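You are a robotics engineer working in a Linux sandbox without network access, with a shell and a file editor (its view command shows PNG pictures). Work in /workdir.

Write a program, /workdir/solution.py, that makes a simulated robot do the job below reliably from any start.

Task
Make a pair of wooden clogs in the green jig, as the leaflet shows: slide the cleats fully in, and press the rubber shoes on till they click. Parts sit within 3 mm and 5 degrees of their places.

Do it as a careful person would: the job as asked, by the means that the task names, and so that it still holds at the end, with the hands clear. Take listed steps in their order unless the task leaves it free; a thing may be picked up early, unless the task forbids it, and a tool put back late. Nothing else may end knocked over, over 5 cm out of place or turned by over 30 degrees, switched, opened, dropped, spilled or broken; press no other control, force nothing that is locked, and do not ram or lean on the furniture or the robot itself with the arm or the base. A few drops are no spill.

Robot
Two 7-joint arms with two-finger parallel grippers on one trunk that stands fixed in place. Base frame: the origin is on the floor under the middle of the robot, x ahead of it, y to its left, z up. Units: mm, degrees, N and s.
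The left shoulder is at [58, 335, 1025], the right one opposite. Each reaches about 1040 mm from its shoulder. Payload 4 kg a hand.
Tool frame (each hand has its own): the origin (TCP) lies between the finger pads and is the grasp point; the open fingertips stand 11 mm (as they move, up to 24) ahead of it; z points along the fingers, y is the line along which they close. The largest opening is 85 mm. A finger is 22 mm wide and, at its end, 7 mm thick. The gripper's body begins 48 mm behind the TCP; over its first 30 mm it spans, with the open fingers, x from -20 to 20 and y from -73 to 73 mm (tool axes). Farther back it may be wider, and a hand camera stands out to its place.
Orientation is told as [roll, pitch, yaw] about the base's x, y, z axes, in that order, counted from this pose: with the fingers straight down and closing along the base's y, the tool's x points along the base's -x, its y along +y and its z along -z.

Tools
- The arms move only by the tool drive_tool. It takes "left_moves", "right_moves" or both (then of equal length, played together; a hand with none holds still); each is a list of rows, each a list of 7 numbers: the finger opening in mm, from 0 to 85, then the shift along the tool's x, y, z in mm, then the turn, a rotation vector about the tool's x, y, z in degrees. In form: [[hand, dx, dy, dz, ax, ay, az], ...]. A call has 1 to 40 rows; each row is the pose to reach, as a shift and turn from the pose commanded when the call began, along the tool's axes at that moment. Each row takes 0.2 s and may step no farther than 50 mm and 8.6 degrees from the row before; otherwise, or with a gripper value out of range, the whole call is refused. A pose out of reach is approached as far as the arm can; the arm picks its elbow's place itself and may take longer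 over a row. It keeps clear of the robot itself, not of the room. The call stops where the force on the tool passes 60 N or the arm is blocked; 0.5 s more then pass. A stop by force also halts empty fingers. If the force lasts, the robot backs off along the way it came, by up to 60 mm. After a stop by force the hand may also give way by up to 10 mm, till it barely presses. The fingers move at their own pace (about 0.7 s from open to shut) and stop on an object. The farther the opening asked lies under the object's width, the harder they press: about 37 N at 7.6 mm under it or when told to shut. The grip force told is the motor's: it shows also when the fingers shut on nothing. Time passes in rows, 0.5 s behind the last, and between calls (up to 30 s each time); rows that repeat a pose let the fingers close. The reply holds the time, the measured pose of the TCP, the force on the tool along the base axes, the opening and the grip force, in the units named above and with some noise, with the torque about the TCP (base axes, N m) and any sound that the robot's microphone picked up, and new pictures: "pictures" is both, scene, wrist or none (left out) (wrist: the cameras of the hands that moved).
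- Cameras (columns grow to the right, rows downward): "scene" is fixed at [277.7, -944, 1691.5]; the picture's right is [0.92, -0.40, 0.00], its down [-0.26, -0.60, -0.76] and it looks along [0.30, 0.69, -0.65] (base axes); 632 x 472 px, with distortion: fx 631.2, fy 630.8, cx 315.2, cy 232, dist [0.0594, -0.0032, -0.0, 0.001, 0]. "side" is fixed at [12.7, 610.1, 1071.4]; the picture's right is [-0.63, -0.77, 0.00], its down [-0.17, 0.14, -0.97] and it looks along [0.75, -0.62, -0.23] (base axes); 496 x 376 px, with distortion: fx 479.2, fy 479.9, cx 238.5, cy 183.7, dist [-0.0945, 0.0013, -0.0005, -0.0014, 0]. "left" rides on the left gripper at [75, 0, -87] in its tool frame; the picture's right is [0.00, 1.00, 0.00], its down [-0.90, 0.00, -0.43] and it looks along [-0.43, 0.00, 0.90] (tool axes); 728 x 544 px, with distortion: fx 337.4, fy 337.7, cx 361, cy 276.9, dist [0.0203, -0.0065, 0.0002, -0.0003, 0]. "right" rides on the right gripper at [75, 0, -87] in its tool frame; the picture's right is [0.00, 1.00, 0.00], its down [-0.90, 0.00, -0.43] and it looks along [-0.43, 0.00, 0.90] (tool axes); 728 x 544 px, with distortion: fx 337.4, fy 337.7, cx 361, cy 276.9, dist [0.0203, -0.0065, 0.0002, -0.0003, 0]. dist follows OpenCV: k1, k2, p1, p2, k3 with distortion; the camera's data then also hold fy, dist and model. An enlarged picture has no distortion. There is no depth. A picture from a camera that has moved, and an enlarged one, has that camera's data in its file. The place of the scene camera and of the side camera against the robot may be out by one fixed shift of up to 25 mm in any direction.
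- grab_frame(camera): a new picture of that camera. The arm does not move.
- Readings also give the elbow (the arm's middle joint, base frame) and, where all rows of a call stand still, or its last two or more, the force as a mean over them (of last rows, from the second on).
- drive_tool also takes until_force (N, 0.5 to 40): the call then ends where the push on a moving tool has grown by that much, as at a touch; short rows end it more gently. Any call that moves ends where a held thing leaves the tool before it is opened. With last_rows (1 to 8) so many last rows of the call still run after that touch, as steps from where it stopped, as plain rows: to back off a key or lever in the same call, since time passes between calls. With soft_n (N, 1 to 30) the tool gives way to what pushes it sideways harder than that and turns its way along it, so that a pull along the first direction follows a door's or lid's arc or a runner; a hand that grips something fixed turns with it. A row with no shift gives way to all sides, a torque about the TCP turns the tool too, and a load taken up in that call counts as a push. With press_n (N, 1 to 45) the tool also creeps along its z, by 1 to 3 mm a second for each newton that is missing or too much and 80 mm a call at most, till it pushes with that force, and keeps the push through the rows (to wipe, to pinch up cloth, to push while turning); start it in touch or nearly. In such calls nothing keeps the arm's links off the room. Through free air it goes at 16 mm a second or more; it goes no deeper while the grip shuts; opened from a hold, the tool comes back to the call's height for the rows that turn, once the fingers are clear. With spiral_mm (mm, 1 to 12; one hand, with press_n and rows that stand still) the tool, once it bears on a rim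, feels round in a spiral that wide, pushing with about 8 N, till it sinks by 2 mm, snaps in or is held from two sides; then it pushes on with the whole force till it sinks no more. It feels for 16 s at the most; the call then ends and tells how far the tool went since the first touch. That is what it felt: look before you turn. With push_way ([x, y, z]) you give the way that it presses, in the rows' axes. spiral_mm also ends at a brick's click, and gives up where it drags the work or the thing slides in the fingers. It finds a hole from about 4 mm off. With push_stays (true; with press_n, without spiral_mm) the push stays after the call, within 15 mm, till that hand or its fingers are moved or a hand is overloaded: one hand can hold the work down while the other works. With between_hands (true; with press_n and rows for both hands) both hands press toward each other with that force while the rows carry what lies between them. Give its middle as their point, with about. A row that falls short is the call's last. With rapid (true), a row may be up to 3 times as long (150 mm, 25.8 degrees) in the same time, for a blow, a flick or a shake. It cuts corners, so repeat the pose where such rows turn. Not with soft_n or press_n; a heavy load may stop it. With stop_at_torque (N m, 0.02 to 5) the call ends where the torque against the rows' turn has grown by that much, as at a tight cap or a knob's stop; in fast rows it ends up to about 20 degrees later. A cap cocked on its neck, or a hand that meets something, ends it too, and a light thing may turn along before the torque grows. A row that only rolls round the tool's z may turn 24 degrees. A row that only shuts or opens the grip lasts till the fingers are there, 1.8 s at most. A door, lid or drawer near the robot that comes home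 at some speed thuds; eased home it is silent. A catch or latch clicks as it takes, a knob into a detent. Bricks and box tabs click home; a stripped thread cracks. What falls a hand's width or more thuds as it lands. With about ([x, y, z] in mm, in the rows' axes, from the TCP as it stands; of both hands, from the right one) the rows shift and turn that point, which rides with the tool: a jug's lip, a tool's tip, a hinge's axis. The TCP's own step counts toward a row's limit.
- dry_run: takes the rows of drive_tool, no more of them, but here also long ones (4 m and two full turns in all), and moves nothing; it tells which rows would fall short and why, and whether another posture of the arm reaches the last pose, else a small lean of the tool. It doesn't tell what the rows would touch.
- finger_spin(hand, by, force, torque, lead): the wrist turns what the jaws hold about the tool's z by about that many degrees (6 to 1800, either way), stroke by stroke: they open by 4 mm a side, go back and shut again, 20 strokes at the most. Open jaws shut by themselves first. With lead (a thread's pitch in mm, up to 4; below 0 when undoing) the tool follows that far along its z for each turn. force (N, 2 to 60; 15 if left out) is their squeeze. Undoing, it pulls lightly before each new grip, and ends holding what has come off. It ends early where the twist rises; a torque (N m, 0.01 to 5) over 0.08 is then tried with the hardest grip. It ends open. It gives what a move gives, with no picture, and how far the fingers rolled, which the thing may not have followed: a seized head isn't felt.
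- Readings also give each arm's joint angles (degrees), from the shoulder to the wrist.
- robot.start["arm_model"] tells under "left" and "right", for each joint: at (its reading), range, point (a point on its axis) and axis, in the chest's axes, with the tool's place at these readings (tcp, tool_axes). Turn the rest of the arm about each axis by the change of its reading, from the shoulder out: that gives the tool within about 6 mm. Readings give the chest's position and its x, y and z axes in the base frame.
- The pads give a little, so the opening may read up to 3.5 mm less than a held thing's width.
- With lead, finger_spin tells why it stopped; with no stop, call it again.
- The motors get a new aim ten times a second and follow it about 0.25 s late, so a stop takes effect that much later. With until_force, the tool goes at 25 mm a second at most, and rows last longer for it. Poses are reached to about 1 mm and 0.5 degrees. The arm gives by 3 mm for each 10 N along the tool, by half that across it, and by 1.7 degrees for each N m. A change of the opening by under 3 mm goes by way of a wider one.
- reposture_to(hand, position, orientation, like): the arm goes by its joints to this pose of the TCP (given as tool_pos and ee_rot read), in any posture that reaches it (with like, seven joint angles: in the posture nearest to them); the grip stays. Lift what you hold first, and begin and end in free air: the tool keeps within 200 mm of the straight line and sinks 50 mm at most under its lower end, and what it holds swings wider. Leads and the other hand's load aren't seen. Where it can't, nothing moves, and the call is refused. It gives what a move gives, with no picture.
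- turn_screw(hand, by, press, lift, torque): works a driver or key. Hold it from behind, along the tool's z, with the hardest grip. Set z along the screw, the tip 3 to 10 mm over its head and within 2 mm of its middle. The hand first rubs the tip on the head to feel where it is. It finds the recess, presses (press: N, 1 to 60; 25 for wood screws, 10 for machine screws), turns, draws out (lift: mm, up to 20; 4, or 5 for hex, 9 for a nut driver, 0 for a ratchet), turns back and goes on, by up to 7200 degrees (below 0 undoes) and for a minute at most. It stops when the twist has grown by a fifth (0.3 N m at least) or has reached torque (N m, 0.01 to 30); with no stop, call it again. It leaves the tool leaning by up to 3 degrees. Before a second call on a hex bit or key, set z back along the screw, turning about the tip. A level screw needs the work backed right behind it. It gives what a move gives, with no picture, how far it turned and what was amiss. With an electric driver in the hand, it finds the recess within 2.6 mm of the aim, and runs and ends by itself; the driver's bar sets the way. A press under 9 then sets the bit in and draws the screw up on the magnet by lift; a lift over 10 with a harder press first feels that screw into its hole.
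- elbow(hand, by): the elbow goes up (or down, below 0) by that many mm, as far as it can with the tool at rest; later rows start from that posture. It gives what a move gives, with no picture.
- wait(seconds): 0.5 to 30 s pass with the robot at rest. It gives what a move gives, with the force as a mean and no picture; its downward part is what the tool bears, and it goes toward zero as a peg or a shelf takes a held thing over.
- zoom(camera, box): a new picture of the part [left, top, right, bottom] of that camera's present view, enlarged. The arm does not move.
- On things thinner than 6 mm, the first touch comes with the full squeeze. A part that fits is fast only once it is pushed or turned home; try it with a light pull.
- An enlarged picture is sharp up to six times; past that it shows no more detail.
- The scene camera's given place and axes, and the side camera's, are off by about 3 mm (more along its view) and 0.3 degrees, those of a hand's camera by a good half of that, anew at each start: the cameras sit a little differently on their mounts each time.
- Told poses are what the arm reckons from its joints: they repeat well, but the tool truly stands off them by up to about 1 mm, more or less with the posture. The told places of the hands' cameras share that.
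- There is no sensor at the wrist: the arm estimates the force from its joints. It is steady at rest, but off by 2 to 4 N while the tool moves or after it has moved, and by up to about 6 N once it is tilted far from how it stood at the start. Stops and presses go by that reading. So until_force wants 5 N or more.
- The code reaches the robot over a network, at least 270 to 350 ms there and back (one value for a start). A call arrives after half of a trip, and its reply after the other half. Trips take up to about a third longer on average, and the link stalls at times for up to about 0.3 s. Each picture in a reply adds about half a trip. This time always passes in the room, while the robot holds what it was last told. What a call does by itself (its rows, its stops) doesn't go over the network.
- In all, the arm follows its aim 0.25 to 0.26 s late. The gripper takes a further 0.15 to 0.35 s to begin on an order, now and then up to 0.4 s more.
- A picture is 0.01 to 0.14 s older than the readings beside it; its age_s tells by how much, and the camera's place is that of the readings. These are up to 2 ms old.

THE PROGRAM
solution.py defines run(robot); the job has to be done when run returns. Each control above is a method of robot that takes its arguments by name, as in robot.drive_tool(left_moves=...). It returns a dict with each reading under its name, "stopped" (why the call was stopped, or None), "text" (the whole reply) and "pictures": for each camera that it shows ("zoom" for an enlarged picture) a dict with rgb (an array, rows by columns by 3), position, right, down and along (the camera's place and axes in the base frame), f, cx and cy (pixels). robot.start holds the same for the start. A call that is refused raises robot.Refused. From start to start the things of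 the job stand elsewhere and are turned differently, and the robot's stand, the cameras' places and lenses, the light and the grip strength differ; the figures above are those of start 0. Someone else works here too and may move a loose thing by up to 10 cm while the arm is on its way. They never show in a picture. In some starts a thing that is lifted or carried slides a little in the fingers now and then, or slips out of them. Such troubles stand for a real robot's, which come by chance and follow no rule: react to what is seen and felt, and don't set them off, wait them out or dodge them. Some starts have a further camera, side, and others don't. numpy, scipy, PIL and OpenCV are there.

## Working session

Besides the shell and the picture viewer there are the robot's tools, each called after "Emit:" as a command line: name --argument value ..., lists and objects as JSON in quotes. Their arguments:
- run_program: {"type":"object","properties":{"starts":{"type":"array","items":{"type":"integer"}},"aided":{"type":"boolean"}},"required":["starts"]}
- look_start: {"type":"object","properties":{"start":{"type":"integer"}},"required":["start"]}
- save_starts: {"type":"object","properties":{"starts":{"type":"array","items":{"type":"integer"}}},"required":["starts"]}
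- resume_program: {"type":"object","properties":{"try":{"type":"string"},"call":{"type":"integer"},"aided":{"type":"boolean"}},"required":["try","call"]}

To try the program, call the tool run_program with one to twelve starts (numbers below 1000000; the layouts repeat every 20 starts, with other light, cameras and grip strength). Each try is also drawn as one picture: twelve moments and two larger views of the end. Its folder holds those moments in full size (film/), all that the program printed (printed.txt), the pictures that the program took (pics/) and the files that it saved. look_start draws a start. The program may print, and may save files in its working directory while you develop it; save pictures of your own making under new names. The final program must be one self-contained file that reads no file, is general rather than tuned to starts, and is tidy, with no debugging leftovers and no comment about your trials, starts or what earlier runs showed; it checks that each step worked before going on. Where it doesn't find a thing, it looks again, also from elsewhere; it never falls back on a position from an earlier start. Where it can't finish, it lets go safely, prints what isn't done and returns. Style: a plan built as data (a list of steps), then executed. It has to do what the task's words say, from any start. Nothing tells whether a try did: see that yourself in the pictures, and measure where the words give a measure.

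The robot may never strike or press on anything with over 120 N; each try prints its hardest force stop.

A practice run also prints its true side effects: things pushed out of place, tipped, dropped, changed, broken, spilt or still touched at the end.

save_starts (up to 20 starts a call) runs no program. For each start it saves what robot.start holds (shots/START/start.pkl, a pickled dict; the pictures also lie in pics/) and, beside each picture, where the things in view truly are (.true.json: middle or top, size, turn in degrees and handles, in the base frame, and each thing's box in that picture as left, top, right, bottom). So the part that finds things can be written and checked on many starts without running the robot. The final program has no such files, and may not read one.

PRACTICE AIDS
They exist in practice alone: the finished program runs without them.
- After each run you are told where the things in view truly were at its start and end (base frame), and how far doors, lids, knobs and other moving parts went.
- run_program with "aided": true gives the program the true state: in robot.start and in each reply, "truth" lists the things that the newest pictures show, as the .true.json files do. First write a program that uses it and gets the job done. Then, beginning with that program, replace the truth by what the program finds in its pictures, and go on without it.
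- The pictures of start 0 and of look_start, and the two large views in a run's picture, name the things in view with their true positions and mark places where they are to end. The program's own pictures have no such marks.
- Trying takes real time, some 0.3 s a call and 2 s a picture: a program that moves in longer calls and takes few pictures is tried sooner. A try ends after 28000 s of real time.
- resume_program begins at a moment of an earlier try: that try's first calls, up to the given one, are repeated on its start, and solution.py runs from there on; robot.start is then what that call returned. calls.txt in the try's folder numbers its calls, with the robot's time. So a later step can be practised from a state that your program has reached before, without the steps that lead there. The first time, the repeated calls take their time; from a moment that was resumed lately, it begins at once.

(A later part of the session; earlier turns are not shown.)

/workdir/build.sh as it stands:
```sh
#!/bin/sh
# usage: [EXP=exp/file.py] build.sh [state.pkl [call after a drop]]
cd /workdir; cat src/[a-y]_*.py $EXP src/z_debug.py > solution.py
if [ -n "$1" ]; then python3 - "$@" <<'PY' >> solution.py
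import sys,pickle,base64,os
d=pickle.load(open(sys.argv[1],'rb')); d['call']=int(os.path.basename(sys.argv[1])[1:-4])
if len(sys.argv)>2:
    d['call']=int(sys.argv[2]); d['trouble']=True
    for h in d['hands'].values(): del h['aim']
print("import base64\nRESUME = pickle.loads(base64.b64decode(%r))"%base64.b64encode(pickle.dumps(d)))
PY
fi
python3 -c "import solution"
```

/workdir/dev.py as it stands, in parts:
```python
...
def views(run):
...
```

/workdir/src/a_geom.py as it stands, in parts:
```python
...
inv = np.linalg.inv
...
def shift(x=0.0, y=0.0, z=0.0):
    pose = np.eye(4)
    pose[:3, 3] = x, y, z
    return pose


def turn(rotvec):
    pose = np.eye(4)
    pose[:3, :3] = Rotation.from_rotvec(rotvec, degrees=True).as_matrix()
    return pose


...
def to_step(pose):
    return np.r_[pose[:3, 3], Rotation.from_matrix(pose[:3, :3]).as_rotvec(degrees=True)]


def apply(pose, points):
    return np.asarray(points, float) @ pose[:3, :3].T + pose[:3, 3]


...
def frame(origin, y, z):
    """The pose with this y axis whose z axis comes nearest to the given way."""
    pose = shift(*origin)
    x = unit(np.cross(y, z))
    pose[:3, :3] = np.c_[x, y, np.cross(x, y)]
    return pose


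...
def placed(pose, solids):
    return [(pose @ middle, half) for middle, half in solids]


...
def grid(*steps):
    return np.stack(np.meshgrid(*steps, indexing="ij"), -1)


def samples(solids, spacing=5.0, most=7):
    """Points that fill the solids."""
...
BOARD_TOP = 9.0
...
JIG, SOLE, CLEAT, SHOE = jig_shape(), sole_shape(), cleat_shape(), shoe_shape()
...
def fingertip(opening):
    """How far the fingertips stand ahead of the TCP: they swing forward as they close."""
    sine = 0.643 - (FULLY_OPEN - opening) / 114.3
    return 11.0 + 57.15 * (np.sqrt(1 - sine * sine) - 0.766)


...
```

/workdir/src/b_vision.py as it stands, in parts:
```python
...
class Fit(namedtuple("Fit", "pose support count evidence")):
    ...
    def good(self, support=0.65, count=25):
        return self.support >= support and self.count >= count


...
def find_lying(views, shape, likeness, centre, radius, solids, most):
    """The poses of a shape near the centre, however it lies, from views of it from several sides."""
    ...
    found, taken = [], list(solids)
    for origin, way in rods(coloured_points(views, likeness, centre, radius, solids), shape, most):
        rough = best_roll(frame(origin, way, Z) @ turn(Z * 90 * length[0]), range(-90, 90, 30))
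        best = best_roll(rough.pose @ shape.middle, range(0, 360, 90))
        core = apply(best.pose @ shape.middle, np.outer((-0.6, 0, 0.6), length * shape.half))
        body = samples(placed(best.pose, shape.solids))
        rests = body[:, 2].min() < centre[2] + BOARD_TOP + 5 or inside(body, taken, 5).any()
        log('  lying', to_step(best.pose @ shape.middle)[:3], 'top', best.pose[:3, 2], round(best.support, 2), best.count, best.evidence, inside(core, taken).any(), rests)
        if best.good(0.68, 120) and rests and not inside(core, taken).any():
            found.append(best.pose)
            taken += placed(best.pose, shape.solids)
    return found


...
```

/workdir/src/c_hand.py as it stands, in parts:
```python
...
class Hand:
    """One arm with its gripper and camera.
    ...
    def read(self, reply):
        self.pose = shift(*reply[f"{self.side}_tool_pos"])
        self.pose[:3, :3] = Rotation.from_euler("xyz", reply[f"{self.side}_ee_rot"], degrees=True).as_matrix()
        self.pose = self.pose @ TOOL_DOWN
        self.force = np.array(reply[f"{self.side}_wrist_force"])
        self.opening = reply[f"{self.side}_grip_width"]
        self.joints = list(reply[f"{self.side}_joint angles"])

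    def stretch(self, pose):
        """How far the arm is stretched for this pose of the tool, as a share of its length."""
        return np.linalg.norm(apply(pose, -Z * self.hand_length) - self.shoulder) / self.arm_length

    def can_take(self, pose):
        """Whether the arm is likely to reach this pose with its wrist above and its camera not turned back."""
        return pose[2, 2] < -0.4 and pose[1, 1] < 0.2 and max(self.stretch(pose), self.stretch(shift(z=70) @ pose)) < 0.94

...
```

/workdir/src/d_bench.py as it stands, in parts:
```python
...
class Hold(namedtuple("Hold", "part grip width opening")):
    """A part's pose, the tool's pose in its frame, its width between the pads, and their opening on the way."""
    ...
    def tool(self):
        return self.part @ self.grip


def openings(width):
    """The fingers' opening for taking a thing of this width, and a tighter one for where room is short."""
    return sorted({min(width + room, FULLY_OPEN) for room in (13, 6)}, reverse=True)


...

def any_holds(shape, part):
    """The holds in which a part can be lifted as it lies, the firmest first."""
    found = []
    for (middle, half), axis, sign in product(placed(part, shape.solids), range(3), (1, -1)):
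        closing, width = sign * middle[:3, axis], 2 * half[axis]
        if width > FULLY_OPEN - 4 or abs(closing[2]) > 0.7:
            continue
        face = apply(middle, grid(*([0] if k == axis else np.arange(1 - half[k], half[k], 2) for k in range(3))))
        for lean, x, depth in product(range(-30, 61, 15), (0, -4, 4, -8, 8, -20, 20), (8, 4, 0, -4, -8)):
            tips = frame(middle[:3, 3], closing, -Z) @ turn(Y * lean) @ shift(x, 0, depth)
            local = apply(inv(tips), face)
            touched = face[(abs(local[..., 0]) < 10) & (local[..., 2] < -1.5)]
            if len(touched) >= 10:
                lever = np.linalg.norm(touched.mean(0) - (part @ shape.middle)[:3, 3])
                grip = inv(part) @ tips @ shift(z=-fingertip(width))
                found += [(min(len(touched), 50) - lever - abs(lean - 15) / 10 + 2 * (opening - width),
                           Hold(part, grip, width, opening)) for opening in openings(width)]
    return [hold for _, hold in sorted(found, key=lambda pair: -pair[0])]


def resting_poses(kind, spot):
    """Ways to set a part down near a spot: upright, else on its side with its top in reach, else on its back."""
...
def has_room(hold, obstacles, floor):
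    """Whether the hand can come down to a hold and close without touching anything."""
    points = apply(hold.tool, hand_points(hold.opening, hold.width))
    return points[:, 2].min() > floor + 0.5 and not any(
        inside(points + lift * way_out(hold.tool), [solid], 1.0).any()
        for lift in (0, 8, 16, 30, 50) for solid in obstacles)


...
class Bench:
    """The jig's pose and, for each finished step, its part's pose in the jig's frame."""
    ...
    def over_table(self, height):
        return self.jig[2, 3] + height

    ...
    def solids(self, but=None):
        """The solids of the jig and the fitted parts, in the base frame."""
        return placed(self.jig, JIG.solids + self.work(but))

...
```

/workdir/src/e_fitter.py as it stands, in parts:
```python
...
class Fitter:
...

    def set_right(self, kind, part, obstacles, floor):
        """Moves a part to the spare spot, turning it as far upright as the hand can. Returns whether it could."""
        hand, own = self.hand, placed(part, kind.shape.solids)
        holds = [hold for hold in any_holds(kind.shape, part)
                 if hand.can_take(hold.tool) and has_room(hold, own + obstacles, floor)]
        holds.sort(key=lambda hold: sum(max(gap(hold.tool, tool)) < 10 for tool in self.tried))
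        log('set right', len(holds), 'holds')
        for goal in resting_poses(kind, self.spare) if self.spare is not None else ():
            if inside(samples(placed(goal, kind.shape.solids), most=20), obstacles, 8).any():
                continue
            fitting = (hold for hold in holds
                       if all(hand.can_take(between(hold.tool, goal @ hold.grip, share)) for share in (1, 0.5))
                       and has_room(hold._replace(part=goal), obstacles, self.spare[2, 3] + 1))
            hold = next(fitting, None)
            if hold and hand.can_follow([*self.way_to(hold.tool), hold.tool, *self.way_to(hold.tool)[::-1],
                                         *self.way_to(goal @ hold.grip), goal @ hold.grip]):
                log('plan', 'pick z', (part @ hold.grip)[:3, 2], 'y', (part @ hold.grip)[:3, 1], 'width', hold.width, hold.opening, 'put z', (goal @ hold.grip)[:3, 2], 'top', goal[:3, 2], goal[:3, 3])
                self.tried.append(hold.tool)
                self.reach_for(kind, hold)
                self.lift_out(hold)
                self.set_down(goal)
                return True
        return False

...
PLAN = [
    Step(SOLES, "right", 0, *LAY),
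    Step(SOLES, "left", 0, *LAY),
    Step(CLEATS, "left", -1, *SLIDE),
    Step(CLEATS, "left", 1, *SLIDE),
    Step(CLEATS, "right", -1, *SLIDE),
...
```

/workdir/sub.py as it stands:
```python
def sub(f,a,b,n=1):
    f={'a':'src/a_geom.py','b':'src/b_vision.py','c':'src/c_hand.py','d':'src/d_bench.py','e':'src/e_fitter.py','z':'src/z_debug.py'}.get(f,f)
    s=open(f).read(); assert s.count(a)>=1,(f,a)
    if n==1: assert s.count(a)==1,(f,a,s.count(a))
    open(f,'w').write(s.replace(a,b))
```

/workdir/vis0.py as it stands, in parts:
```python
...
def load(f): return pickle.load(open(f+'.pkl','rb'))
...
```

```bash
cd /workdir && sed -n 255,292p src/e_fitter.py; sed -n 523,560p runs/030_start2011/log.txt | cut -c1-200
cat > t19.py <<'E'
from dev import *
import time
vs=views('030_start2011'); V=[vs[k] for k in (494,496,498)]
st=pickle.load(open('runs/030_start2011/s476.pkl','rb'))
b=Bench(); b.jig=V[0].d['jig']; b.fitted={PLAN[i]:p for i,p in V[0].d['fitted'].items()}
J=b.jig; solids=b.solids()
p=find_lying(V,SHOE,shoe_likeness,np.array([765,-197,J[2,3]]),53,solids,1)[0]
print(to_step(p))
class R: start={**st['start'],'right_tool_pos':[0,0,0],'right_ee_rot':[0,0,0],'right_wrist_force':[0,0,0],'right_grip_width':85,'right_joint angles':[0]*7}
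h=Hand(R,'right')
floor=min(samples(placed(p,SHOE.solids))[:,2].min(),b.over_table(BOARD_TOP))
H=any_holds(SHOE,p); print(len(H))
for o in H:
    ct=h.can_take(o.tool); rm=has_room(o,placed(p,SHOE.solids)+solids,floor)
    if rm: print(o.width,o.opening,'z',o.tool[:3,2],'y',o.tool[:3,1],'can',ct,round(h.stretch(o.tool),3),round(h.stretch(shift(z=70)@o.tool),3),'room',rm)
E
python3 t19.py | head -80
```

```text
            parts, solids = self.survey(kind)
            usable = []
            for part in parts:
                holds = self.reachable_holds(step, part)
                if holds and bench.is_caught(step, part):
                    return holds[0]
                obstacles = solids + [solid for other in parts if other is not part
                                      for solid in placed(other, kind.shape.solids)]
                floor = min(samples(placed(part, kind.shape.solids))[:, 2].min(), bench.over_table(BOARD_TOP))
                holds = [hold for hold in holds if tilt(part) < 35 and has_room(hold, obstacles, floor)][:1]
                holds = [hold for hold in holds if self.hand.can_follow(self.way_to(hold.tool))]
                log('retrieve', to_step(part), round(tilt(part)), len(holds), 'floor', round(floor, 1))
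                usable += holds
                if not holds and self.set_right(kind, part, obstacles, floor):
                    break
            else:
                if usable:
                    return usable[0]
                break
        raise Trouble(f"no {kind.name} is in sight that the hand can take")

    # ---- the three operations, each begun with the part in the fingers

    def near(self, step, x=0.0, y=0.0, z=0.0):
        """The pose this far ahead, outward and above a part's place."""
        return self.bench.place(step) @ shift(x, self.hand.out * y, z)

    def offset(self, step):
        """How far the held part is ahead, outward and above its place."""
        return np.array(self.bench.offset(step, self.hand.pose @ self.hand.load)[:3])

    def push(self, step, goal, **options):
        """Aims the held part at this far outward of its place. Returns how far outward it then is."""
        hand = self.hand
        aimed = self.bench.offset(step, hand.aim @ hand.load)[1]
        hand.nudge(self.bench.place(step)[:3, 1] * hand.out * (goal - aimed), **options)
        log('push', goal, self.offset(step), hand.force)
        return self.offset(step)[1]
[476] ===== right far shoe
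[477] detect shoe [(828.5, -245.7, 747.7, 1.0, 0.93, 146, True), (828.7, -231.9, 747.0, 1.0, 0.63, 146, False), (829.1, -256.3, 747.0, 0.8, 0.63, 146, False), (476.6, -218.6, 747.0, 0.7, 0.7, 140, Tru
[479] detect shoe [(827.9, -246.0, 747.1, 0.9, 1.0, 104, True), (827.5, -230.9, 746.2, 0.8, 0.69, 104, False), (827.3, -225.8, 745.9, 0.9, 0.63, 104, False)]
[481] detect shoe [(827.9, -245.9, 746.7, 0.6, 0.99, 141, True), (827.6, -233.1, 745.8, 0.6, 0.62, 141, False)]
[483] take 75.6 76.0 [ 0.27  0.19 -0.25 -0.11 -0.1   0.03] lean 18
[484] NOTE ['stopped in row 13 (right hand): the held thing left the tool; the commanded pose is now the measured one']
[484] TROUBLE the part slipped out of the fingers
[492]   jig [707.59 -20.35 738.5   -0.11  -0.19  -0.02] 1.0 370
[492]   lying [864.94 -42.37 807.55] top [ 0.35 -0.36 -0.87] 0.39 79 -25 False False
[492]   lying [705.92 -67.82 788.01] top [-0.   -0.01 -1.  ] 0.99 88 86 True True
[492]   lying [704.65   2.08 791.79] top [-0.01 -0.1  -0.99] 0.54 108 28 True True
[492]   lying [751.85 -67.42 790.19] top [ 0.   -0.01  1.  ] 0.96 218 200 True True
[492]   lying [752.3   -1.32 801.87] top [ 0.24  0.56 -0.79] 0.5 273 1 True True
[492]   lying [ 764.69 -196.54  756.23] top [ 0.02 -0.01 -1.  ] 0.95 453 425 False True
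[492]   lying [ 763.28 -196.17  757.49] top [ 0.22  0.02 -0.97] 0.84 453 313 True True
[492]   lying [660.37 -67.47 804.11] top [ 0.02 -0.   -1.  ] 0.96 315 297 True True
[492]   lying [ 764.68 -196.54  756.23] top [ 0.02 -0.01 -1.  ] 0.95 453 425 True True
[498]   lying [ 764.71 -196.77  754.72] top [ 0.02  0.   -1.  ] 0.93 544 450 False True
[498]   lying [ 765.24 -187.58  757.45] top [-0.09  0.18  0.98] 0.39 331 9 True True
[499] retrieve [ 764.6  -196.79  761.22   -0.49  179.09    0.18] 179 0 floor 747.5
[499] set right 0 holds
[499] TROUBLE no shoe is in sight that the hand can take
[505]   jig [707.19 -20.57 738.47  -0.16  -0.17  -0.02] 1.0 379
[505]   lying [862.75 -59.07 798.33] top [-0.26 -0.29 -0.92] 0.35 103 -29 False False
[505]   lying [706.19 -66.57 775.22] top [-0.09 -0.18  0.98] 0.69 322 116 True True
[505]   lying [704.15   1.95 792.12] top [-0.   -0.06 -1.  ] 0.56 103 25 True True
[505]   lying [752.08 -67.64 789.88] top [-0.01 -0.    1.  ] 0.97 211 199 True True
[505]   lying [756.59  11.94 797.38] top [ 0.59 -0.6   0.53] 0.42 240 -28 True True
[505]   lying [ 764.98 -196.77  755.31] top [ 0. -0. -1.] 0.94 453 407 False True
[505]   lying [ 760.01 -186.29  771.75] top [0.14 0.07 0.99] 0.61 442 122 False True
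[505]   lying [660.45 -67.6  803.86] top [ 0.03  0.   -1.  ] 0.96 357 339 True True
[505]   lying [ 764.98 -196.77  755.31] top [ 0. -0. -1.] 0.94 453 407 True True
[511]   lying [ 764.6  -196.79  754.83] top [ 0.01 -0.   -1.  ] 0.94 579 499 False True
[511]   lying [ 764.6  -196.79  754.83] top [ 0.01 -0.   -1.  ] 0.94 579 499 True True
[512] retrieve [ 764.51 -196.77  761.33   -0.47  179.21   -0.24] 179 0 floor 747.5
[512] set right 0 holds
[512] TROUBLE no shoe is in sight that the hand can take
[518]   jig [707.03 -20.24 738.1   -0.07  -0.12  -0.  ] 1.0 376
[ 764.6  -196.79  761.22   -0.5   179.09    0.19]
1148
22.0 35.0 z [ 0.02  0.   -1.  ] y [-1.   -0.01 -0.02] can False 0.973 0.986 room True
22.0 35.0 z [ 0.02  0.   -1.  ] y [1.   0.01 0.02] can False 0.973 0.986 room True
22.0 35.0 z [ 0.02  0.   -1.  ] y [-1.   -0.01 -0.02] can False 0.974 0.987 room True
22.0 35.0 z [ 0.02  0.   -1.  ] y [1.   0.01 0.02] can False 0.974 0.987 room True
22.0 35.0 z [ 0.02  0.   -1.  ] y [-1.   -0.01 -0.02] can False 0.975 0.988 room True
22.0 35.0 z [ 0.02  0.   -1.  ] y [1.   0.01 0.02] can False 0.975 0.988 room True
22.0 35.0 z [ 0.02 -0.26 -0.97] y [-1.   -0.01 -0.02] can False 0.999 1.01 room True
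22.0 35.0 z [ 0.01  0.26 -0.97] y [1.   0.01 0.02] can False 0.957 0.969 room True
22.0 35.0 z [ 0.02  0.   -1.  ] y [-1.   -0.01 -0.02] can False 0.972 0.985 room True
22.0 35.0 z [ 0.02  0.   -1.  ] y [1.   0.01 0.02] can False 0.972 0.985 room True
22.0 35.0 z [ 0.02 -0.26 -0.97] y [1.   0.01 0.02] can False 0.999 1.01 room True
22.0 35.0 z [ 0.01  0.26 -0.97] y [-1.   -0.01 -0.02] can False 0.957 0.969 room True
22.0 35.0 z [ 0.02  0.   -1.  ] y [-1.   -0.01 -0.02] can False 0.971 0.984 room True
22.0 35.0 z [ 0.02  0.   -1.  ] y [1.   0.01 0.02] can False 0.971 0.984 room True
22.0 35.0 z [ 0.02 -0.26 -0.97] y [-1.   -0.01 -0.02] can False 0.998 1.009 room True
22.0 35.0 z [ 0.01  0.26 -0.97] y [1.   0.01 0.02] can False 0.958 0.969 room True
22.0 35.0 z [ 0.02  0.   -1.  ] y [-1.   -0.01 -0.02] can False 0.979 0.991 room True
22.0 35.0 z [ 0.02  0.   -1.  ] y [1.   0.01 0.02] can False 0.979 0.991 room True
22.0 28.0 z [ 0.02  0.   -1.  ] y [-1.   -0.01 -0.02] can False 0.973 0.986 room True
22.0 28.0 z [ 0.02  0.   -1.  ] y [1.   0.01 0.02] can False 0.973 0.986 room True
22.0 35.0 z [ 0.02 -0.26 -0.97] y [1.   0.01 0.02] can False 0.998 1.009 room True
22.0 28.0 z [ 0.02  0.   -1.  ] y [-1.   -0.01 -0.02] can False 0.974 0.987 room True
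22.0 28.0 z [ 0.02  0.   -1.  ] y [1.   0.01 0.02] can False 0.974 0.987 room True
22.0 35.0 z [ 0.01  0.26 -0.97] y [1.   0.01 0.02] can False 0.956 0.968 room True
22.0 35.0 z [ 0.02 -0.26 -0.97] y [-1.   -0.01 -0.02] can False 1.004 1.015 room True
22.0 35.0 z [ 0.01  0.26 -0.97] y [-1.   -0.01 -0.02] can False 0.958 0.969 room True
22.0 28.0 z [ 0.02  0.   -1.  ] y [-1.   -0.01 -0.02] can False 0.975 0.988 room True
22.0 28.0 z [ 0.02  0.   -1.  ] y [1.   0.01 0.02] can False 0.975 0.988 room True
22.0 28.0 z [ 0.02 -0.26 -0.97] y [-1.   -0.01 -0.02] can False 0.999 1.01 room True
22.0 28.0 z [ 0.01  0.26 -0.97] y [1.   0.01 0.02] can False 0.957 0.969 room True
22.0 35.0 z [ 0.02 -0.26 -0.97] y [-1.   -0.01 -0.02] can False 1.003 1.014 room True
22.0 35.0 z [ 0.01  0.26 -0.97] y [1.   0.01 0.02] can False 0.957 0.968 room True
22.0 28.0 z [ 0.02  0.   -1.  ] y [-1.   -0.01 -0.02] can False 0.972 0.985 room True
22.0 28.0 z [ 0.02  0.   -1.  ] y [1.   0.01 0.02] can False 0.972 0.985 room True
22.0 35.0 z [ 0.01  0.26 -0.97] y [-1.   -0.01 -0.02] can False 0.956 0.968 room True
22.0 35.0 z [ 0.02 -0.26 -0.97] y [1.   0.01 0.02] can False 1.004 1.015 room True
22.0 35.0 z [ 0.01  0.5  -0.87] y [1.   0.01 0.02] can False 0.954 0.962 room True
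22.0 35.0 z [ 0.02 -0.5  -0.87] y [-1.   -0.01 -0.02] can False 1.038 1.045 room True
22.0 35.0 z [ 0.    0.87 -0.5 ] y [1.   0.01 0.02] can False 0.987 0.979 room True
22.0 28.0 z [ 0.02 -0.26 -0.97] y [1.   0.01 0.02] can False 0.999 1.01 room True
22.0 28.0 z [ 0.01  0.26 -0.97] y [-1.   -0.01 -0.02] can False 0.957 0.969 room True
22.0 35.0 z [ 0.01  0.26 -0.97] y [1.   0.01 0.02] can False 0.957 0.969 room True
22.0 35.0 z [ 0.02 -0.26 -0.97] y [-1.   -0.01 -0.02] can False 1.001 1.012 room True
22.0 35.0 z [ 0.01  0.26 -0.97] y [1.   0.01 0.02] can False 0.959 0.971 room True
22.0 35.0 z [ 0.02 -0.26 -0.97] y [-1.   -0.01 -0.02] can False 0.993 1.004 room True
22.0 35.0 z [ 0.02 -0.5  -0.87] y [-1.   -0.01 -0.02] can False 1.033 1.04 room True
22.0 35.0 z [ 0.01  0.5  -0.87] y [1.   0.01 0.02] can False 0.954 0.961 room True
22.0 35.0 z [ 0.02 -0.26 -0.97] y [1.   0.01 0.02] can False 1.003 1.014 room True
22.0 35.0 z [ 0.01  0.26 -0.97] y [-1.   -0.01 -0.02] can False 0.957 0.968 room True
22.0 35.0 z [ 0.02  0.   -1.  ] y [-1.   -0.01 -0.02] can False 0.973 0.986 room True
22.0 35.0 z [ 0.02  0.   -1.  ] y [1.   0.01 0.02] can False 0.973 0.986 room True
22.0 35.0 z [ 0.02  0.   -1.  ] y [-1.   -0.01 -0.02] can False 0.974 0.987 room True
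22.0 35.0 z [ 0.02  0.   -1.  ] y [1.   0.01 0.02] can False 0.974 0.987 room True
22.0 35.0 z [ 0.01  0.5  -0.87] y [-1.   -0.01 -0.02] can False 0.954 0.962 room True
22.0 35.0 z [ 0.02 -0.71 -0.71] y [-1.   -0.01 -0.02] can False 1.075 1.075 room True
22.0 35.0 z [ 0.01  0.71 -0.71] y [1.   0.01 0.02] can False 0.963 0.964 room True
22.0 35.0 z [ 0.02  0.   -1.  ] y [-1.   -0.01 -0.02] can False 0.976 0.989 room True
22.0 35.0 z [ 0.02  0.   -1.  ] y [1.   0.01 0.02] can False 0.976 0.989 room True
22.0 35.0 z [ 0.02  0.   -1.  ] y [-1.   -0.01 -0.02] can False 0.968 0.981 room True
22.0 35.0 z [ 0.02  0.   -1.  ] y [1.   0.01 0.02] can False 0.968 0.981 room True
22.0 35.0 z [ 0.01  0.26 -0.97] y [-1.   -0.01 -0.02] can False 0.957 0.969 room True
22.0 35.0 z [ 0.02 -0.26 -0.97] y [1.   0.01 0.02] can False 1.001 1.012 room True
22.0 35.0 z [ 0.01  0.26 -0.97] y [-1.   -0.01 -0.02] can False 0.959 0.971 room True
22.0 35.0 z [ 0.02 -0.26 -0.97] y [1.   0.01 0.02] can False 0.993 1.004 room True
22.0 35.0 z [ 0.01  0.5  -0.87] y [-1.   -0.01 -0.02] can False 0.954 0.961 room True
22.0 35.0 z [ 0.02 -0.26 -0.97] y [-1.   -0.01 -0.02] can False 1.0 1.011 room True
22.0 35.0 z [ 0.01  0.26 -0.97] y [1.   0.01 0.02] can False 0.958 0.97 room True
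22.0 35.0 z [ 0.    0.87 -0.5 ] y [1.   0.01 0.02] can False 0.985 0.977 room True
22.0 28.0 z [ 0.02  0.   -1.  ] y [-1.   -0.01 -0.02] can False 0.971 0.984 room True
22.0 28.0 z [ 0.02  0.   -1.  ] y [1.   0.01 0.02] can False 0.971 0.984 room True
22.0 35.0 z [ 0.01  0.5  -0.87] y [1.   0.01 0.02] can False 0.955 0.962 room True
22.0 35.0 z [ 0.02 -0.5  -0.87] y [-1.   -0.01 -0.02] can False 1.043 1.049 room True
22.0 35.0 z [ 0.02  0.   -1.  ] y [-1.   -0.01 -0.02] can False 0.972 0.985 room True
22.0 35.0 z [ 0.02  0.   -1.  ] y [1.   0.01 0.02] can False 0.972 0.985 room True
22.0 35.0 z [ 0.01  0.71 -0.71] y [1.   0.01 0.02] can False 0.964 0.965 room True
22.0 28.0 z [ 0.02 -0.26 -0.97] y [-1.   -0.01 -0.02] can False 0.998 1.009 room True
22.0 28.0 z [ 0.01  0.26 -0.97] y [1.   0.01 0.02] can False 0.958 0.969 room True
22.0 35.0 z [ 0.02 -0.26 -0.97] y [1.   0.01 0.02] can False 1.0 1.011 room TrueTraceback (most recent call last):
  File "/workdir/t19.py", line 15, in <module>
    if rm: print(o.width,o.opening,'z',o.tool[:3,2],'y',o.tool[:3,1],'can',ct,round(h.stretch(o.tool),3),round(h.stretch(shift(z=70)@o.tool),3),'room',rm)
           ~~~~~^^^^^^^^^^^^^^^^^^^^^^^^^^^^^^^^^^^^^^^^^^^^^^^^^^^^^^^^^^^^^^^^^^^^^^^^^^^^^^^^^^^^^^^^^^^^^^^^^^^^^^^^^^^^^^^^^^^^^^^^^^^^^^^^^^^^^^^^^^
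BrokenPipeError: [Errno 32] Broken pipe
```

```bash
cd /workdir && cp -r src src_v4 && python3 - <<'E'
from sub import sub
sub('c','''def any_holds(shape, part):
    """The holds in which a part can be lifted as it lies, the firmest first."""
''','''def any_holds(shape, part, skew):
    """The holds in which a part can be lifted as it lies, the firmest first. The fingers close
    askew by the given angle, and so tip the part by as much."""
''')
sub('c','''        face = apply(middle, grid(*([0] if k == axis else np.arange(1 - half[k], half[k], 2) for k in range(3))))
        for lean, x, depth in product(range(-30, 61, 15), (0, -4, 4, -8, 8, -20, 20), (8, 4, 0, -4, -8)):
            tips = frame(middle[:3, 3], closing, -Z) @ turn(Y * lean) @ shift(x, 0, depth)
            local = apply(inv(tips), face)
            touched = face[(abs(local[..., 0]) < 10) & (local[..., 2] < -1.5)]
            if len(touched) >= 10:
                lever = np.linalg.norm(touched.mean(0) - (part @ shape.middle)[:3, 3])
                grip = inv(part) @ tips @ shift(z=-fingertip(width))
                found += [(min(len(touched), 50) - lever - abs(lean - 15) / 10 + 2 * (opening - width),
                           Hold(part, grip, width, opening)) for opening in openings(width)]
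''','''        face = apply(middle, grid(*([0] if k == axis else np.arange(1 - half[k], half[k], 2) for k in range(3))))
        square = frame(middle[:3, 3], closing, -Z)
        tipped = square @ turn(X * skew) @ inv(square) @ part
        lost = width / 2 * np.sin(np.radians(abs(skew)))
        for lean, x, depth in product(range(-30, 61, 15), (0, -4, 4, -8, 8, -20, 20), (8, 4, 0, -4, -8)):
            tips = square @ turn(Y * lean) @ shift(x, 0, depth)
            local = apply(inv(tips), face)
            touched = face[(abs(local[..., 0]) < 10) & (local[..., 2] < -1.5 - lost)]
            if len(touched) >= 10:
                lever = np.linalg.norm(touched.mean(0) - (part @ shape.middle)[:3, 3])
                grip = inv(part) @ tips @ shift(z=-fingertip(width))
                found += [(min(len(touched), 50) - lever - abs(lean - 15) / 10 + 2 * (opening - width),
                           Hold(tipped, grip, width, opening)) for opening in openings(width)]
''')
sub('e','''    def set_right(self, kind, part, obstacles, floor):
        """Moves a part to the spare spot, turning it as far upright as the hand can. Returns whether it could."""
        hand, own = self.hand, placed(part, kind.shape.solids)
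        holds = [hold for hold in any_holds(kind.shape, part)
                 if hand.can_take(hold.tool) and has_room(hold, own + obstacles, floor)]
''','''    def set_right(self, kind, holds, obstacles, floor):
        """Moves a part to the spare spot, turning it as far upright as the hand can. Returns whether it could."""
        hand = self.hand
        holds = [hold for hold in holds if hand.can_take(hold.tool)
                 and has_room(hold, placed(hold.part, kind.shape.solids) + obstacles, floor)]
''')
sub('e','''                if not holds and self.set_right(kind, part, obstacles, floor):
''','''                if not holds and any(self.set_right(kind, any_holds(kind.shape, part, skew), obstacles, floor)
                                     for skew in (0, 12, -12)):
''')
sub('b','''        if best.good(0.68, 120) and rests and not''','''        if best.good(0.68 if rests else 0.88, 120) and not''')
E
sed -i 's/H=any_holds(SHOE,p); print(len(H))/H=any_holds(SHOE,p,12)+any_holds(SHOE,p,-12); print(len(H))/; s/placed(p,SHOE.solids)+solids/placed(o.part,SHOE.solids)+solids/; s/if rm: print/if rm and ct: print/' t19.py; python3 t19.py | head -30; ./build.sh runs/030_start2011/s476.pkl 484
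```

```text
[ 764.6  -196.79  761.22   -0.5   179.09    0.19]Traceback (most recent call last):
  File "<stdin>", line 2, in <module>
  File "/workdir/sub.py", line 3, in sub
    s=open(f).read(); assert s.count(a)>=1,(f,a)
                             ^^^^^^^^^^^^^
AssertionError: ('src/c_hand.py', 'def any_holds(shape, part):\n    """The holds in which a part can be lifted as it lies, the firmest first."""\n')
Traceback (most recent call last):
  File "/workdir/t19.py", line 12, in <module>
    H=any_holds(SHOE,p,12)+any_holds(SHOE,p,-12); print(len(H))
      ~~~~~~~~~^^^^^^^^^^^
TypeError: any_holds() takes 2 positional arguments but 3 were given
```

```bash
cd /workdir && cat > sub.py <<'E'
import glob
def sub(*args):
    a,b=args[-2:]
    fs=[f for f in sorted(glob.glob('/workdir/src/*.py')) if a in open(f).read()]
    assert len(fs)==1,(fs,a)
    s=open(fs[0]).read(); assert s.count(a)==1,(fs,a,s.count(a))
    open(fs[0],'w').write(s.replace(a,b))
E
python3 - <<'E'
from sub import sub
sub('''def any_holds(shape, part):
    """The holds in which a part can be lifted as it lies, the firmest first."""
''','''def any_holds(shape, part, skew):
    """The holds in which a part can be lifted as it lies, the firmest first. The fingers close
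    askew by the given angle, and so tip the part by as much."""
''')
sub('''        for lean, x, depth in product(range(-30, 61, 15), (0, -4, 4, -8, 8, -20, 20), (8, 4, 0, -4, -8)):
            tips = frame(middle[:3, 3], closing, -Z) @ turn(Y * lean) @ shift(x, 0, depth)
            local = apply(inv(tips), face)
            touched = face[(abs(local[..., 0]) < 10) & (local[..., 2] < -1.5)]
''','''        square = frame(middle[:3, 3], closing, -Z)
        tipped = square @ turn(X * skew) @ inv(square) @ part
        lost = width / 2 * np.sin(np.radians(abs(skew)))
        for lean, x, depth in product(range(-30, 61, 15), (0, -4, 4, -8, 8, -20, 20), (8, 4, 0, -4, -8)):
            tips = square @ turn(Y * lean) @ shift(x, 0, depth)
            local = apply(inv(tips), face)
            touched = face[(abs(local[..., 0]) < 10) & (local[..., 2] < -1.5 - lost)]
''')
sub("Hold(part, grip, width, opening)) for opening in openings(width)]","Hold(tipped, grip, width, opening)) for opening in openings(width)]")
sub('''    def set_right(self, kind, part, obstacles, floor):
        """Moves a part to the spare spot, turning it as far upright as the hand can. Returns whether it could."""
        hand, own = self.hand, placed(part, kind.shape.solids)
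        holds = [hold for hold in any_holds(kind.shape, part)
                 if hand.can_take(hold.tool) and has_room(hold, own + obstacles, floor)]
''','''    def set_right(self, kind, holds, obstacles, floor):
        """Moves a part to the spare spot, turning it as far upright as the hand can. Returns whether it could."""
        hand = self.hand
        holds = [hold for hold in holds if hand.can_take(hold.tool)
                 and has_room(hold, placed(hold.part, kind.shape.solids) + obstacles, floor)]
''')
sub('''                if not holds and self.set_right(kind, part, obstacles, floor):
''','''                if not holds and any(self.set_right(kind, any_holds(kind.shape, part, skew), obstacles, floor)
                                     for skew in (0, 12, -12)):
''')
sub('''        if best.good(0.68, 120) and rests and not''','''        if best.good(0.68 if rests else 0.88, 120) and not''')
E
python3 t19.py | head -30; ./build.sh runs/030_start2011/s476.pkl 484
```

```text
[ 764.6  -196.79  761.22   -0.5   179.09    0.19]
1560
22.0 35.0 z [ 0.22 -0.26 -0.94] y [-0.97 -0.01 -0.22] can True 0.912 0.924 room True
22.0 35.0 z [ 0.22  0.   -0.97] y [-0.97 -0.01 -0.22] can True 0.88 0.894 room True
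22.0 35.0 z [ 0.22  0.   -0.97] y [-0.97 -0.01 -0.22] can True 0.882 0.895 room True
22.0 35.0 z [ 0.22  0.   -0.97] y [-0.97 -0.01 -0.22] can True 0.879 0.893 room True
22.0 35.0 z [ 0.21  0.26 -0.94] y [-0.97 -0.01 -0.22] can True 0.866 0.878 room True
22.0 35.0 z [ 0.22  0.   -0.97] y [-0.97 -0.01 -0.22] can True 0.883 0.896 room True
22.0 35.0 z [ 0.22  0.   -0.97] y [-0.97 -0.01 -0.22] can True 0.878 0.891 room True
22.0 28.0 z [ 0.22 -0.26 -0.94] y [-0.97 -0.01 -0.22] can True 0.912 0.924 room True
22.0 28.0 z [ 0.22  0.   -0.97] y [-0.97 -0.01 -0.22] can True 0.88 0.894 room True
22.0 35.0 z [ 0.22  0.   -0.97] y [-0.97 -0.01 -0.22] can True 0.875 0.888 room True
22.0 35.0 z [ 0.22  0.   -0.97] y [-0.97 -0.01 -0.22] can True 0.887 0.9 room True
22.0 28.0 z [ 0.22  0.   -0.97] y [-0.97 -0.01 -0.22] can True 0.882 0.895 room True
22.0 28.0 z [ 0.22  0.   -0.97] y [-0.97 -0.01 -0.22] can True 0.879 0.893 room True
22.0 28.0 z [ 0.21  0.26 -0.94] y [-0.97 -0.01 -0.22] can True 0.866 0.878 room True
22.0 28.0 z [ 0.22  0.   -0.97] y [-0.97 -0.01 -0.22] can True 0.883 0.896 room True
22.0 28.0 z [ 0.22  0.   -0.97] y [-0.97 -0.01 -0.22] can True 0.878 0.891 room True
22.0 28.0 z [ 0.22  0.   -0.97] y [-0.97 -0.01 -0.22] can True 0.875 0.888 room True
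22.0 28.0 z [ 0.22  0.   -0.97] y [-0.97 -0.01 -0.22] can True 0.887 0.9 room True
22.0 35.0 z [ 0.21  0.26 -0.94] y [0.97 0.01 0.22] can True 0.866 0.878 room True
22.0 35.0 z [ 0.22  0.   -0.97] y [0.97 0.01 0.22] can True 0.88 0.894 room True
22.0 35.0 z [ 0.22  0.   -0.97] y [0.97 0.01 0.22] can True 0.882 0.895 room True
22.0 35.0 z [ 0.22  0.   -0.97] y [0.97 0.01 0.22] can True 0.879 0.893 room True
22.0 35.0 z [ 0.22 -0.26 -0.94] y [0.97 0.01 0.22] can True 0.912 0.924 room True
22.0 35.0 z [ 0.22  0.   -0.97] y [0.97 0.01 0.22] can True 0.883 0.896 room True
22.0 35.0 z [ 0.22  0.   -0.97] y [0.97 0.01 0.22] can True 0.878 0.891 room True
22.0 28.0 z [ 0.21  0.26 -0.94] y [0.97 0.01 0.22] can True 0.866 0.878 room True
22.0 28.0 z [ 0.22  0.   -0.97] y [0.97 0.01 0.22] can True 0.88 0.894 room True
22.0 35.0 z [ 0.22  0.   -0.97] y [0.97 0.01 0.22] can True 0.875 0.888 room True
```

Emit:
resume_program --try "030_start2011" --call 484

```text
start 2011: the program crashed; ended at 1447 s after 15 calls; force stops 0; side effects: none; picture: runs/031_start2011/film.png
truly, at the start (base frame, mm): clog sole middle [687.0, 300.0, 757.0], turned -93.0 degrees; dovetailed cleat middle [586.0, 198.0, 765.0], turned -93.0 degrees; dovetailed cleat middle [649.0, 194.0, 765.0], turned -93.0 degrees; clog sole middle [736.0, -356.0, 757.0], turned -89.0 degrees; dovetailed cleat middle [639.0, -249.0, 765.0], turned -89.0 degrees; dovetailed cleat middle [702.0, -248.0, 765.0], turned -89.0 degrees; rubber shoe middle [712.0, 191.0, 755.0], turned -93.0 degrees; rubber shoe middle [774.0, 187.0, 755.0], turned -93.0 degrees; rubber shoe middle [765.0, -247.0, 755.0], turned -89.0 degrees; rubber shoe middle [828.0, -246.0, 755.0], turned -89.0 degrees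; clog jig middle [707.0, -20.0, 763.0], turned -90.0 degrees; parts board middle [735.0, -298.0, 744.0], turned -89.0 degrees; parts board middle [684.0, 242.0, 744.0], turned -93.0 degrees
truly, at the end (base frame, mm): clog sole middle [706.0, 27.0, 772.0], turned -90.0 degrees; dovetailed cleat middle [661.0, 27.0, 790.0], turned -90.0 degrees; dovetailed cleat middle [752.0, 27.0, 790.0], turned -89.0 degrees; clog sole middle [707.0, -67.0, 772.0], turned -90.0 degrees; dovetailed cleat middle [752.0, -67.0, 790.0], turned -90.0 degrees; dovetailed cleat middle [660.0, -67.0, 790.0], turned -90.0 degrees; rubber shoe middle [712.0, 191.0, 755.0], turned -93.0 degrees; rubber shoe middle [774.0, 187.0, 755.0], turned -93.0 degrees; rubber shoe middle [660.0, -67.0, 805.0], turned -90.0 degrees; rubber shoe middle [765.0, -197.0, 755.0], turned -90.0 degrees; parts board middle [684.0, 242.0, 744.0], turned -93.0 degrees; parts board middle [735.0, -298.0, 744.0], turned -89.0 degrees; clog jig middle [707.0, -20.0, 763.0], turned -90.0 degrees
right far shoe: resumed
Traceback (most recent call last):
  File "solution.py", line 1435, in run
    _run(spy)
    ~~~~^^^^^
  File "solution.py", line 1350, in run
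    fitters[step.side].do(step)
    ~~~~~~~~~~~~~~~~~~~~~^^^^^^
  File "solution.py", line 1420, in do
    _do(self, step)
    ~~~^^^^^^^^^^^^
  File "solution.py", line 1285, in do
    hold = self.retrieve(step)
  File "solution.py", line 1155, in retrieve
    if not holds and any(self.set_right(kind, any_holds(kind.shape, part, skew), obstacles, floor)
                     ~~~^^^^^^^^^^^^^^^^^^^^^^^^^^^^^^^^^^^^^^^^^^^^^^^^^^^^^^^^^^^^^^^^^^^^^^^^^^
  File "solution.py", line 1155, in <genexpr>
    if not holds and any(self.set_right(kind, any_holds(kind.shape, part, skew), obstacles, floor)
                         ~~~~~~~~~~~~~~^^^^^^^^^^^^^^^^^^^^^^^^^^^^^^^^^^^^^^^^^^^^^^^^^^^^^^^^^^^
  File "solution.py", line 1130, in set_right
    log('plan', 'pick z', (part @ hold.grip)[:3, 2], 'y', (part @ hold.grip)[:3, 1], 'width', hold.width, hold.opening, 'put z', (goal @ hold.grip)[:3, 2], 'top', goal[:3, 2], goal[:3, 3])
                           ^^^^
NameError: name 'part' is not defined
```

```bash
cd /workdir && python3 - <<'E'
from sub import sub
sub("(part @ hold.grip)[:3, 2], 'y', (part @ hold.grip)[:3, 1]","hold.tool[:3, 2], 'y', hold.tool[:3, 1]")
E
./build.sh runs/030_start2011/s476.pkl 484; python3 -m pyflakes --version; python3 -m flake8 --version; python3 -m pylint --version; python3 -m ruff --version
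```

```text
python3.13: No module named pyflakes
python3.13: No module named flake8
python3.13: No module named pylint
python3.13: No module named ruff
```

Emit:
resume_program --try "030_start2011" --call 484

```text
start 2011: the program ran to its end; ended at 1544 s after 65 calls; force stops 0; side effects: none; picture: runs/032_start2011/film.png
truly, at the start (base frame, mm): clog sole middle [687.0, 300.0, 757.0], turned -93.0 degrees; dovetailed cleat middle [586.0, 198.0, 765.0], turned -93.0 degrees; dovetailed cleat middle [649.0, 194.0, 765.0], turned -93.0 degrees; clog sole middle [736.0, -356.0, 757.0], turned -89.0 degrees; dovetailed cleat middle [639.0, -249.0, 765.0], turned -89.0 degrees; dovetailed cleat middle [702.0, -248.0, 765.0], turned -89.0 degrees; rubber shoe middle [712.0, 191.0, 755.0], turned -93.0 degrees; rubber shoe middle [774.0, 187.0, 755.0], turned -93.0 degrees; rubber shoe middle [765.0, -247.0, 755.0], turned -89.0 degrees; rubber shoe middle [828.0, -246.0, 755.0], turned -89.0 degrees; clog jig middle [707.0, -20.0, 763.0], turned -90.0 degrees; parts board middle [735.0, -298.0, 744.0], turned -89.0 degrees; parts board middle [684.0, 242.0, 744.0], turned -93.0 degrees
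truly, at the end (base frame, mm): clog sole middle [706.0, 27.0, 772.0], turned -90.0 degrees; dovetailed cleat middle [660.0, 27.0, 790.0], turned -90.0 degrees; dovetailed cleat middle [752.0, 27.0, 790.0], turned -90.0 degrees; clog sole middle [707.0, -68.0, 772.0], turned -90.0 degrees; dovetailed cleat middle [752.0, -67.0, 790.0], turned -90.0 degrees; dovetailed cleat middle [660.0, -68.0, 790.0], turned -90.0 degrees; rubber shoe middle [660.0, 27.0, 805.0], turned -90.0 degrees; rubber shoe middle [752.0, 27.0, 805.0], turned -90.0 degrees; rubber shoe middle [660.0, -68.0, 805.0], turned -90.0 degrees; rubber shoe middle [752.0, -67.0, 805.0], turned -90.0 degrees; parts board middle [684.0, 242.0, 744.0], turned -93.0 degrees; parts board middle [735.0, -298.0, 744.0], turned -89.0 degrees; clog jig middle [707.0, -20.0, 763.0], turned -90.0 degrees
right far shoe: resumed
Both clogs are finished.
```

```bash
cd /workdir && grep -v "lying" runs/032_start2011/log.txt | head -40 | cut -c1-190; ./build.sh; ls runs | tail -3
```

```text
[485] ===== right far shoe
[485] TROUBLE resumed
[491]   jig [707.43 -20.49 738.52  -0.13  -0.16  -0.01] 0.99 370
[499] retrieve [728.33 -71.9  779.16   0.     0.    -0.47] 0 1 floor 747.5
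[502] take 75.6 76.0 [ 0.06  0.42 -0.19  0.09  0.    0.03] lean 15
[505]   in hand [-0.62 -0.01 -1.62 -0.06 -0.   -0.16] 0.81 141
[505]   jig [706.05 -20.5  737.43  -0.14   0.04  -0.02] 0.93 196
[505]   measure cleat [ 45.59 -47.32  34.91  -0.    -0.02  -0.38] 0.95 180
[506] ready [ 0.06 -0.22 11.11] [-1.8  0.7  0.8]
[507] press [ 0.51 -0.25 -0.39] [-1.3 -0.3  1.7] False
[508] NOTE ['heard: snap']
[508] press [-0.11  0.18 -1.17] [0.5 1.1 7.3] True
[512]   jig [706.59 -20.62 737.7   -0.1    0.     0.03] 0.93 229
[512]   measure shoe [ 45.36 -47.2   57.96   0.12  -1.37  -0.15] 1.0 141
[512] ACCEPT? [-0.22 -0.11 -1.15  1.4 ] 1.4
[513] ===== left near shoe
[514] detect shoe [(773.8, 188.5, 747.4, -3.4, 0.89, 146, True), (710.6, 192.6, 748.5, -3.4, 0.97, 146, True), (773.4, 175.9, 746.6, -3.2, 0.68, 146, False), (710.3, 179.7, 747.2, -3.1, 0.72
[516] detect shoe [(710.7, 191.5, 748.5, -3.6, 1.0, 113, True), (773.5, 187.5, 749.3, -3.5, 0.89, 104, True), (772.5, 174.8, 752.1, -3.6, 0.7, 104, False), (710.0, 177.7, 748.6, -3.5, 0.71, 
[518] detect shoe [(710.9, 190.9, 747.4, -3.6, 1.0, 141, True), (773.9, 187.1, 748.1, -3.3, 0.81, 104, True), (710.1, 178.3, 747.2, -3.6, 0.63, 141, False), (772.6, 176.3, 752.3, -3.4, 0.68,
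[520] take 75.6 76.0 [-0.31  0.62 -0.53 -0.01 -0.2   0.04] lean 15
[522]   in hand [-0.25  0.08 -0.16 -0.01  0.   -0.05] 0.82 141
[522]   jig [705.98 -19.76 737.69   0.1    0.04  -0.07] 0.87 173
[522]   measure cleat [-46.19  46.99  35.07  -0.     0.     0.33] 0.86 180
[525] ready [ 0.28  0.38 10.98] [-1.6 -0.4 -0.9]
[526] press [ 0.32 -0.34 -0.21] [-2.5  0.7  1.2] False
[527] NOTE ['heard: snap']
[527] press [-0.05  0.23 -1.29] [-2.  -0.3 10.1] True
[531]   jig [706.22 -19.66 737.58   0.14   0.07   0.02] 0.84 313
[531]   measure shoe [-46.41  47.57  58.23  -0.09  -1.46   0.16] 1.0 141
[531] ACCEPT? [-0.22  0.58 -1.04  1.48] 1.4
[532] ===== left far shoe
[533] detect shoe [(773.7, 188.7, 747.4, -3.4, 0.93, 146, True), (773.2, 175.8, 746.7, -3.4, 0.62, 146, False), (477.8, 191.6, 748.0, -0.0, 0.61, 146, False)]
[535] detect shoe [(773.4, 187.2, 747.9, -3.5, 1.0, 104, True), (772.4, 173.1, 747.4, -3.5, 0.64, 104, False), (771.9, 158.5, 747.1, -2.3, 0.62, 104, False)]
[537] detect shoe [(773.7, 187.3, 747.3, -3.4, 0.99, 141, True), (773.2, 174.9, 748.0, -3.3, 0.62, 141, False)]
[539] take 75.6 76.0 [ 0.06  0.48  0.09  0.17 -0.1   0.11] lean 18
[541]   in hand [-0.14  0.09 -0.44 -0.03  0.   -0.03] 0.83 141
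[541]   jig [706.19 -20.12 737.84   0.12   0.17  -0.03] 0.82 218
[541]   measure cleat [45.59 47.04 35.02  0.    0.01  0.55] 0.96 180
[542] ready [ 0.13 -0.03 10.82] [-2.5 -0.5 -0.6]
[543] press [-0.01 -0.06 -0.07] [-1.6  0.6  1.8] False
030_start2090
031_start2011
032_start2011
```

```bash
cd /workdir && ./build.sh runs/030_start2011/s476.pkl 499; sed -n 480,502p runs/030_start2011/calls.txt | cut -c1-120
```

```text
480 1395.8 s drive_tool
481 1396.1 s grab_frame
482 1400.0 s drive_tool
483 1402.1 s drive_tool
484 1405.4 s drive_tool
485 1407.2 s drive_tool
486 1408.8 s drive_tool
487 1412.2 s drive_tool
488 1412.5 s grab_frame
489 1415.6 s drive_tool
490 1415.9 s grab_frame
491 1419.2 s drive_tool
492 1419.5 s grab_frame
493 1434.8 s drive_tool
494 1435.1 s zoom
495 1438.1 s drive_tool
496 1438.4 s zoom
497 1441.8 s drive_tool
498 1442.1 s zoom
499 1448.4 s drive_tool
500 1451.0 s drive_tool
501 1451.3 s grab_frame
502 1454.4 s drive_tool
```

Emit:
resume_program --try "030_start2011" --call 499

```text
start 2011: the program ran to its end; ended at 1588 s after 67 calls; force stops 0; side effects: none; picture: runs/033_start2011/film.png
truly, at the start (base frame, mm): clog sole middle [687.0, 300.0, 757.0], turned -93.0 degrees; dovetailed cleat middle [586.0, 198.0, 765.0], turned -93.0 degrees; dovetailed cleat middle [649.0, 194.0, 765.0], turned -93.0 degrees; clog sole middle [736.0, -356.0, 757.0], turned -89.0 degrees; dovetailed cleat middle [639.0, -249.0, 765.0], turned -89.0 degrees; dovetailed cleat middle [702.0, -248.0, 765.0], turned -89.0 degrees; rubber shoe middle [712.0, 191.0, 755.0], turned -93.0 degrees; rubber shoe middle [774.0, 187.0, 755.0], turned -93.0 degrees; rubber shoe middle [765.0, -247.0, 755.0], turned -89.0 degrees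; rubber shoe middle [828.0, -246.0, 755.0], turned -89.0 degrees; clog jig middle [707.0, -20.0, 763.0], turned -90.0 degrees; parts board middle [735.0, -298.0, 744.0], turned -89.0 degrees; parts board middle [684.0, 242.0, 744.0], turned -93.0 degrees
truly, at the end (base frame, mm): clog sole middle [706.0, 27.0, 772.0], turned -90.0 degrees; dovetailed cleat middle [661.0, 27.0, 790.0], turned -90.0 degrees; dovetailed cleat middle [752.0, 27.0, 790.0], turned -90.0 degrees; clog sole middle [707.0, -67.0, 772.0], turned -90.0 degrees; dovetailed cleat middle [753.0, -67.0, 790.0], turned -90.0 degrees; dovetailed cleat middle [660.0, -67.0, 790.0], turned -90.0 degrees; rubber shoe middle [661.0, 27.0, 805.0], turned -90.0 degrees; rubber shoe middle [752.0, 27.0, 805.0], turned -90.0 degrees; rubber shoe middle [660.0, -67.0, 805.0], turned -90.0 degrees; rubber shoe middle [753.0, -67.0, 805.0], turned -90.0 degrees; parts board middle [684.0, 242.0, 744.0], turned -93.0 degrees; parts board middle [735.0, -298.0, 744.0], turned -89.0 degrees; clog jig middle [707.0, -20.0, 763.0], turned -90.0 degrees
right far shoe: resumed
Both clogs are finished.
```

```bash
cd /workdir && grep -v "lying" runs/033_start2011/log.txt | head -16 | cut -c1-190; ./build.sh
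```

```text
[500] ===== right far shoe
[500] TROUBLE resumed
[506]   jig [706.99 -20.21 738.54  -0.12  -0.12   0.01] 0.98 371
[514] retrieve [ 729.9   -67.93  781.83    4.04    7.66 -177.73] 6 1 floor 747.5
[517] take 75.6 76.0 [ 0.53  0.11 -0.52  0.04  0.08  0.1 ] lean 18
[520]   in hand [-0.38  0.01 -1.21  0.08 -0.    0.04] 0.86 141
[520]   jig [706.37 -20.54 737.78  -0.14   0.08   0.02] 0.92 208
[520]   measure cleat [ 45.64 -47.1   34.92  -0.    -0.02  -0.15] 0.93 180
[521] ready [ 0.33  0.12 11.66] [-0.1  2.7  0.1]
[522] press [ 0.15 -0.14 -0.34] [-0.3  0.   1. ] False
[523] NOTE ['heard: snap']
[523] press [-0.01  0.22 -1.63] [-0.1 -0.1  8.9] True
[527]   jig [706.65 -20.4  738.04  -0.12   0.01   0.02] 0.92 229
[527]   measure shoe [ 45.79 -47.16  57.97  -0.07  -1.75  -0.06] 1.0 141
[527] ACCEPT? [ 0.16  0.06 -1.15  1.76] 1.4
[528] ===== left near shoe
```

```bash
cd /workdir && cat exp/e2.py; ls exp; cat brief.sh
```

```text
# practice only: let parts fall on purpose, to exercise the recovery
import random
_carry, _do0, _armed = Fitter.carry, Fitter.do, {}
MODES = dict(sole=[None, 'carry'], cleat=['carry', 'carry', 'side', 'toss'], shoe=['carry', 'carry', 'side', 'toss'])
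def _do_drop(self, step):
    rnd = _armed.setdefault('rnd', random.Random(int(abs(self.hand.mount[:3, 3].sum()) * 1e6)))
    _armed['mode'] = rnd.choice(MODES[step.kind.name])
    _do0(self, step)
def _carry_drop(self, kind, goal):
    mode, rnd, hand = _armed.pop('mode', None), _armed['rnd'], self.hand
    if not mode: return _carry(self, kind, goal)
    now, low = hand.aim @ hand.load, self.bench.over_table(kind.carry_height)
    high = at_height(now, max(now[2, 3], low))
    if mode == 'carry':
        f = rnd.uniform(0.15, 0.95)
        log('INJECT', mode, round(f, 2))
        hand.bring(high, between(high, at_height(goal, high[2, 3]), f), pace=25, rest=0)
        hand.set_grip(hand.opening + 5)
    else:
        spot = at_height(shift(*self.spare[:3, 3]), self.bench.over_table(9 + (16 if mode == 'side' else rnd.uniform(35, 60))))
        roll = rnd.choice([-1, 1]) * rnd.uniform(40, 48)
        log('INJECT', mode, round(roll), spot[2, 3])
        hand.bring(high, at_height(spot, high[2, 3]) @ turn(Y * roll), spot @ turn(Y * roll), pace=25, slack=FREE)
        hand.set_grip(hand.opening + 6)
    hand.travel(shift(z=45) @ hand.aim, slack=FREE)
    raise Trouble('dropped on purpose')
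Fitter.do, Fitter.carry = _do_drop, _carry_drop
e1.py
e2.py
#!/bin/sh
f=runs/$1/log.txt; [ -f $f ] || f=runs/$1/printed.txt
grep -v -E 'lying|detect|^\[[0-9]+\]   (jig|measure)|^(left|right) |TRUTH|calibrate|find jig|\] repo ' $f | cut -c1-${2:-200}
```

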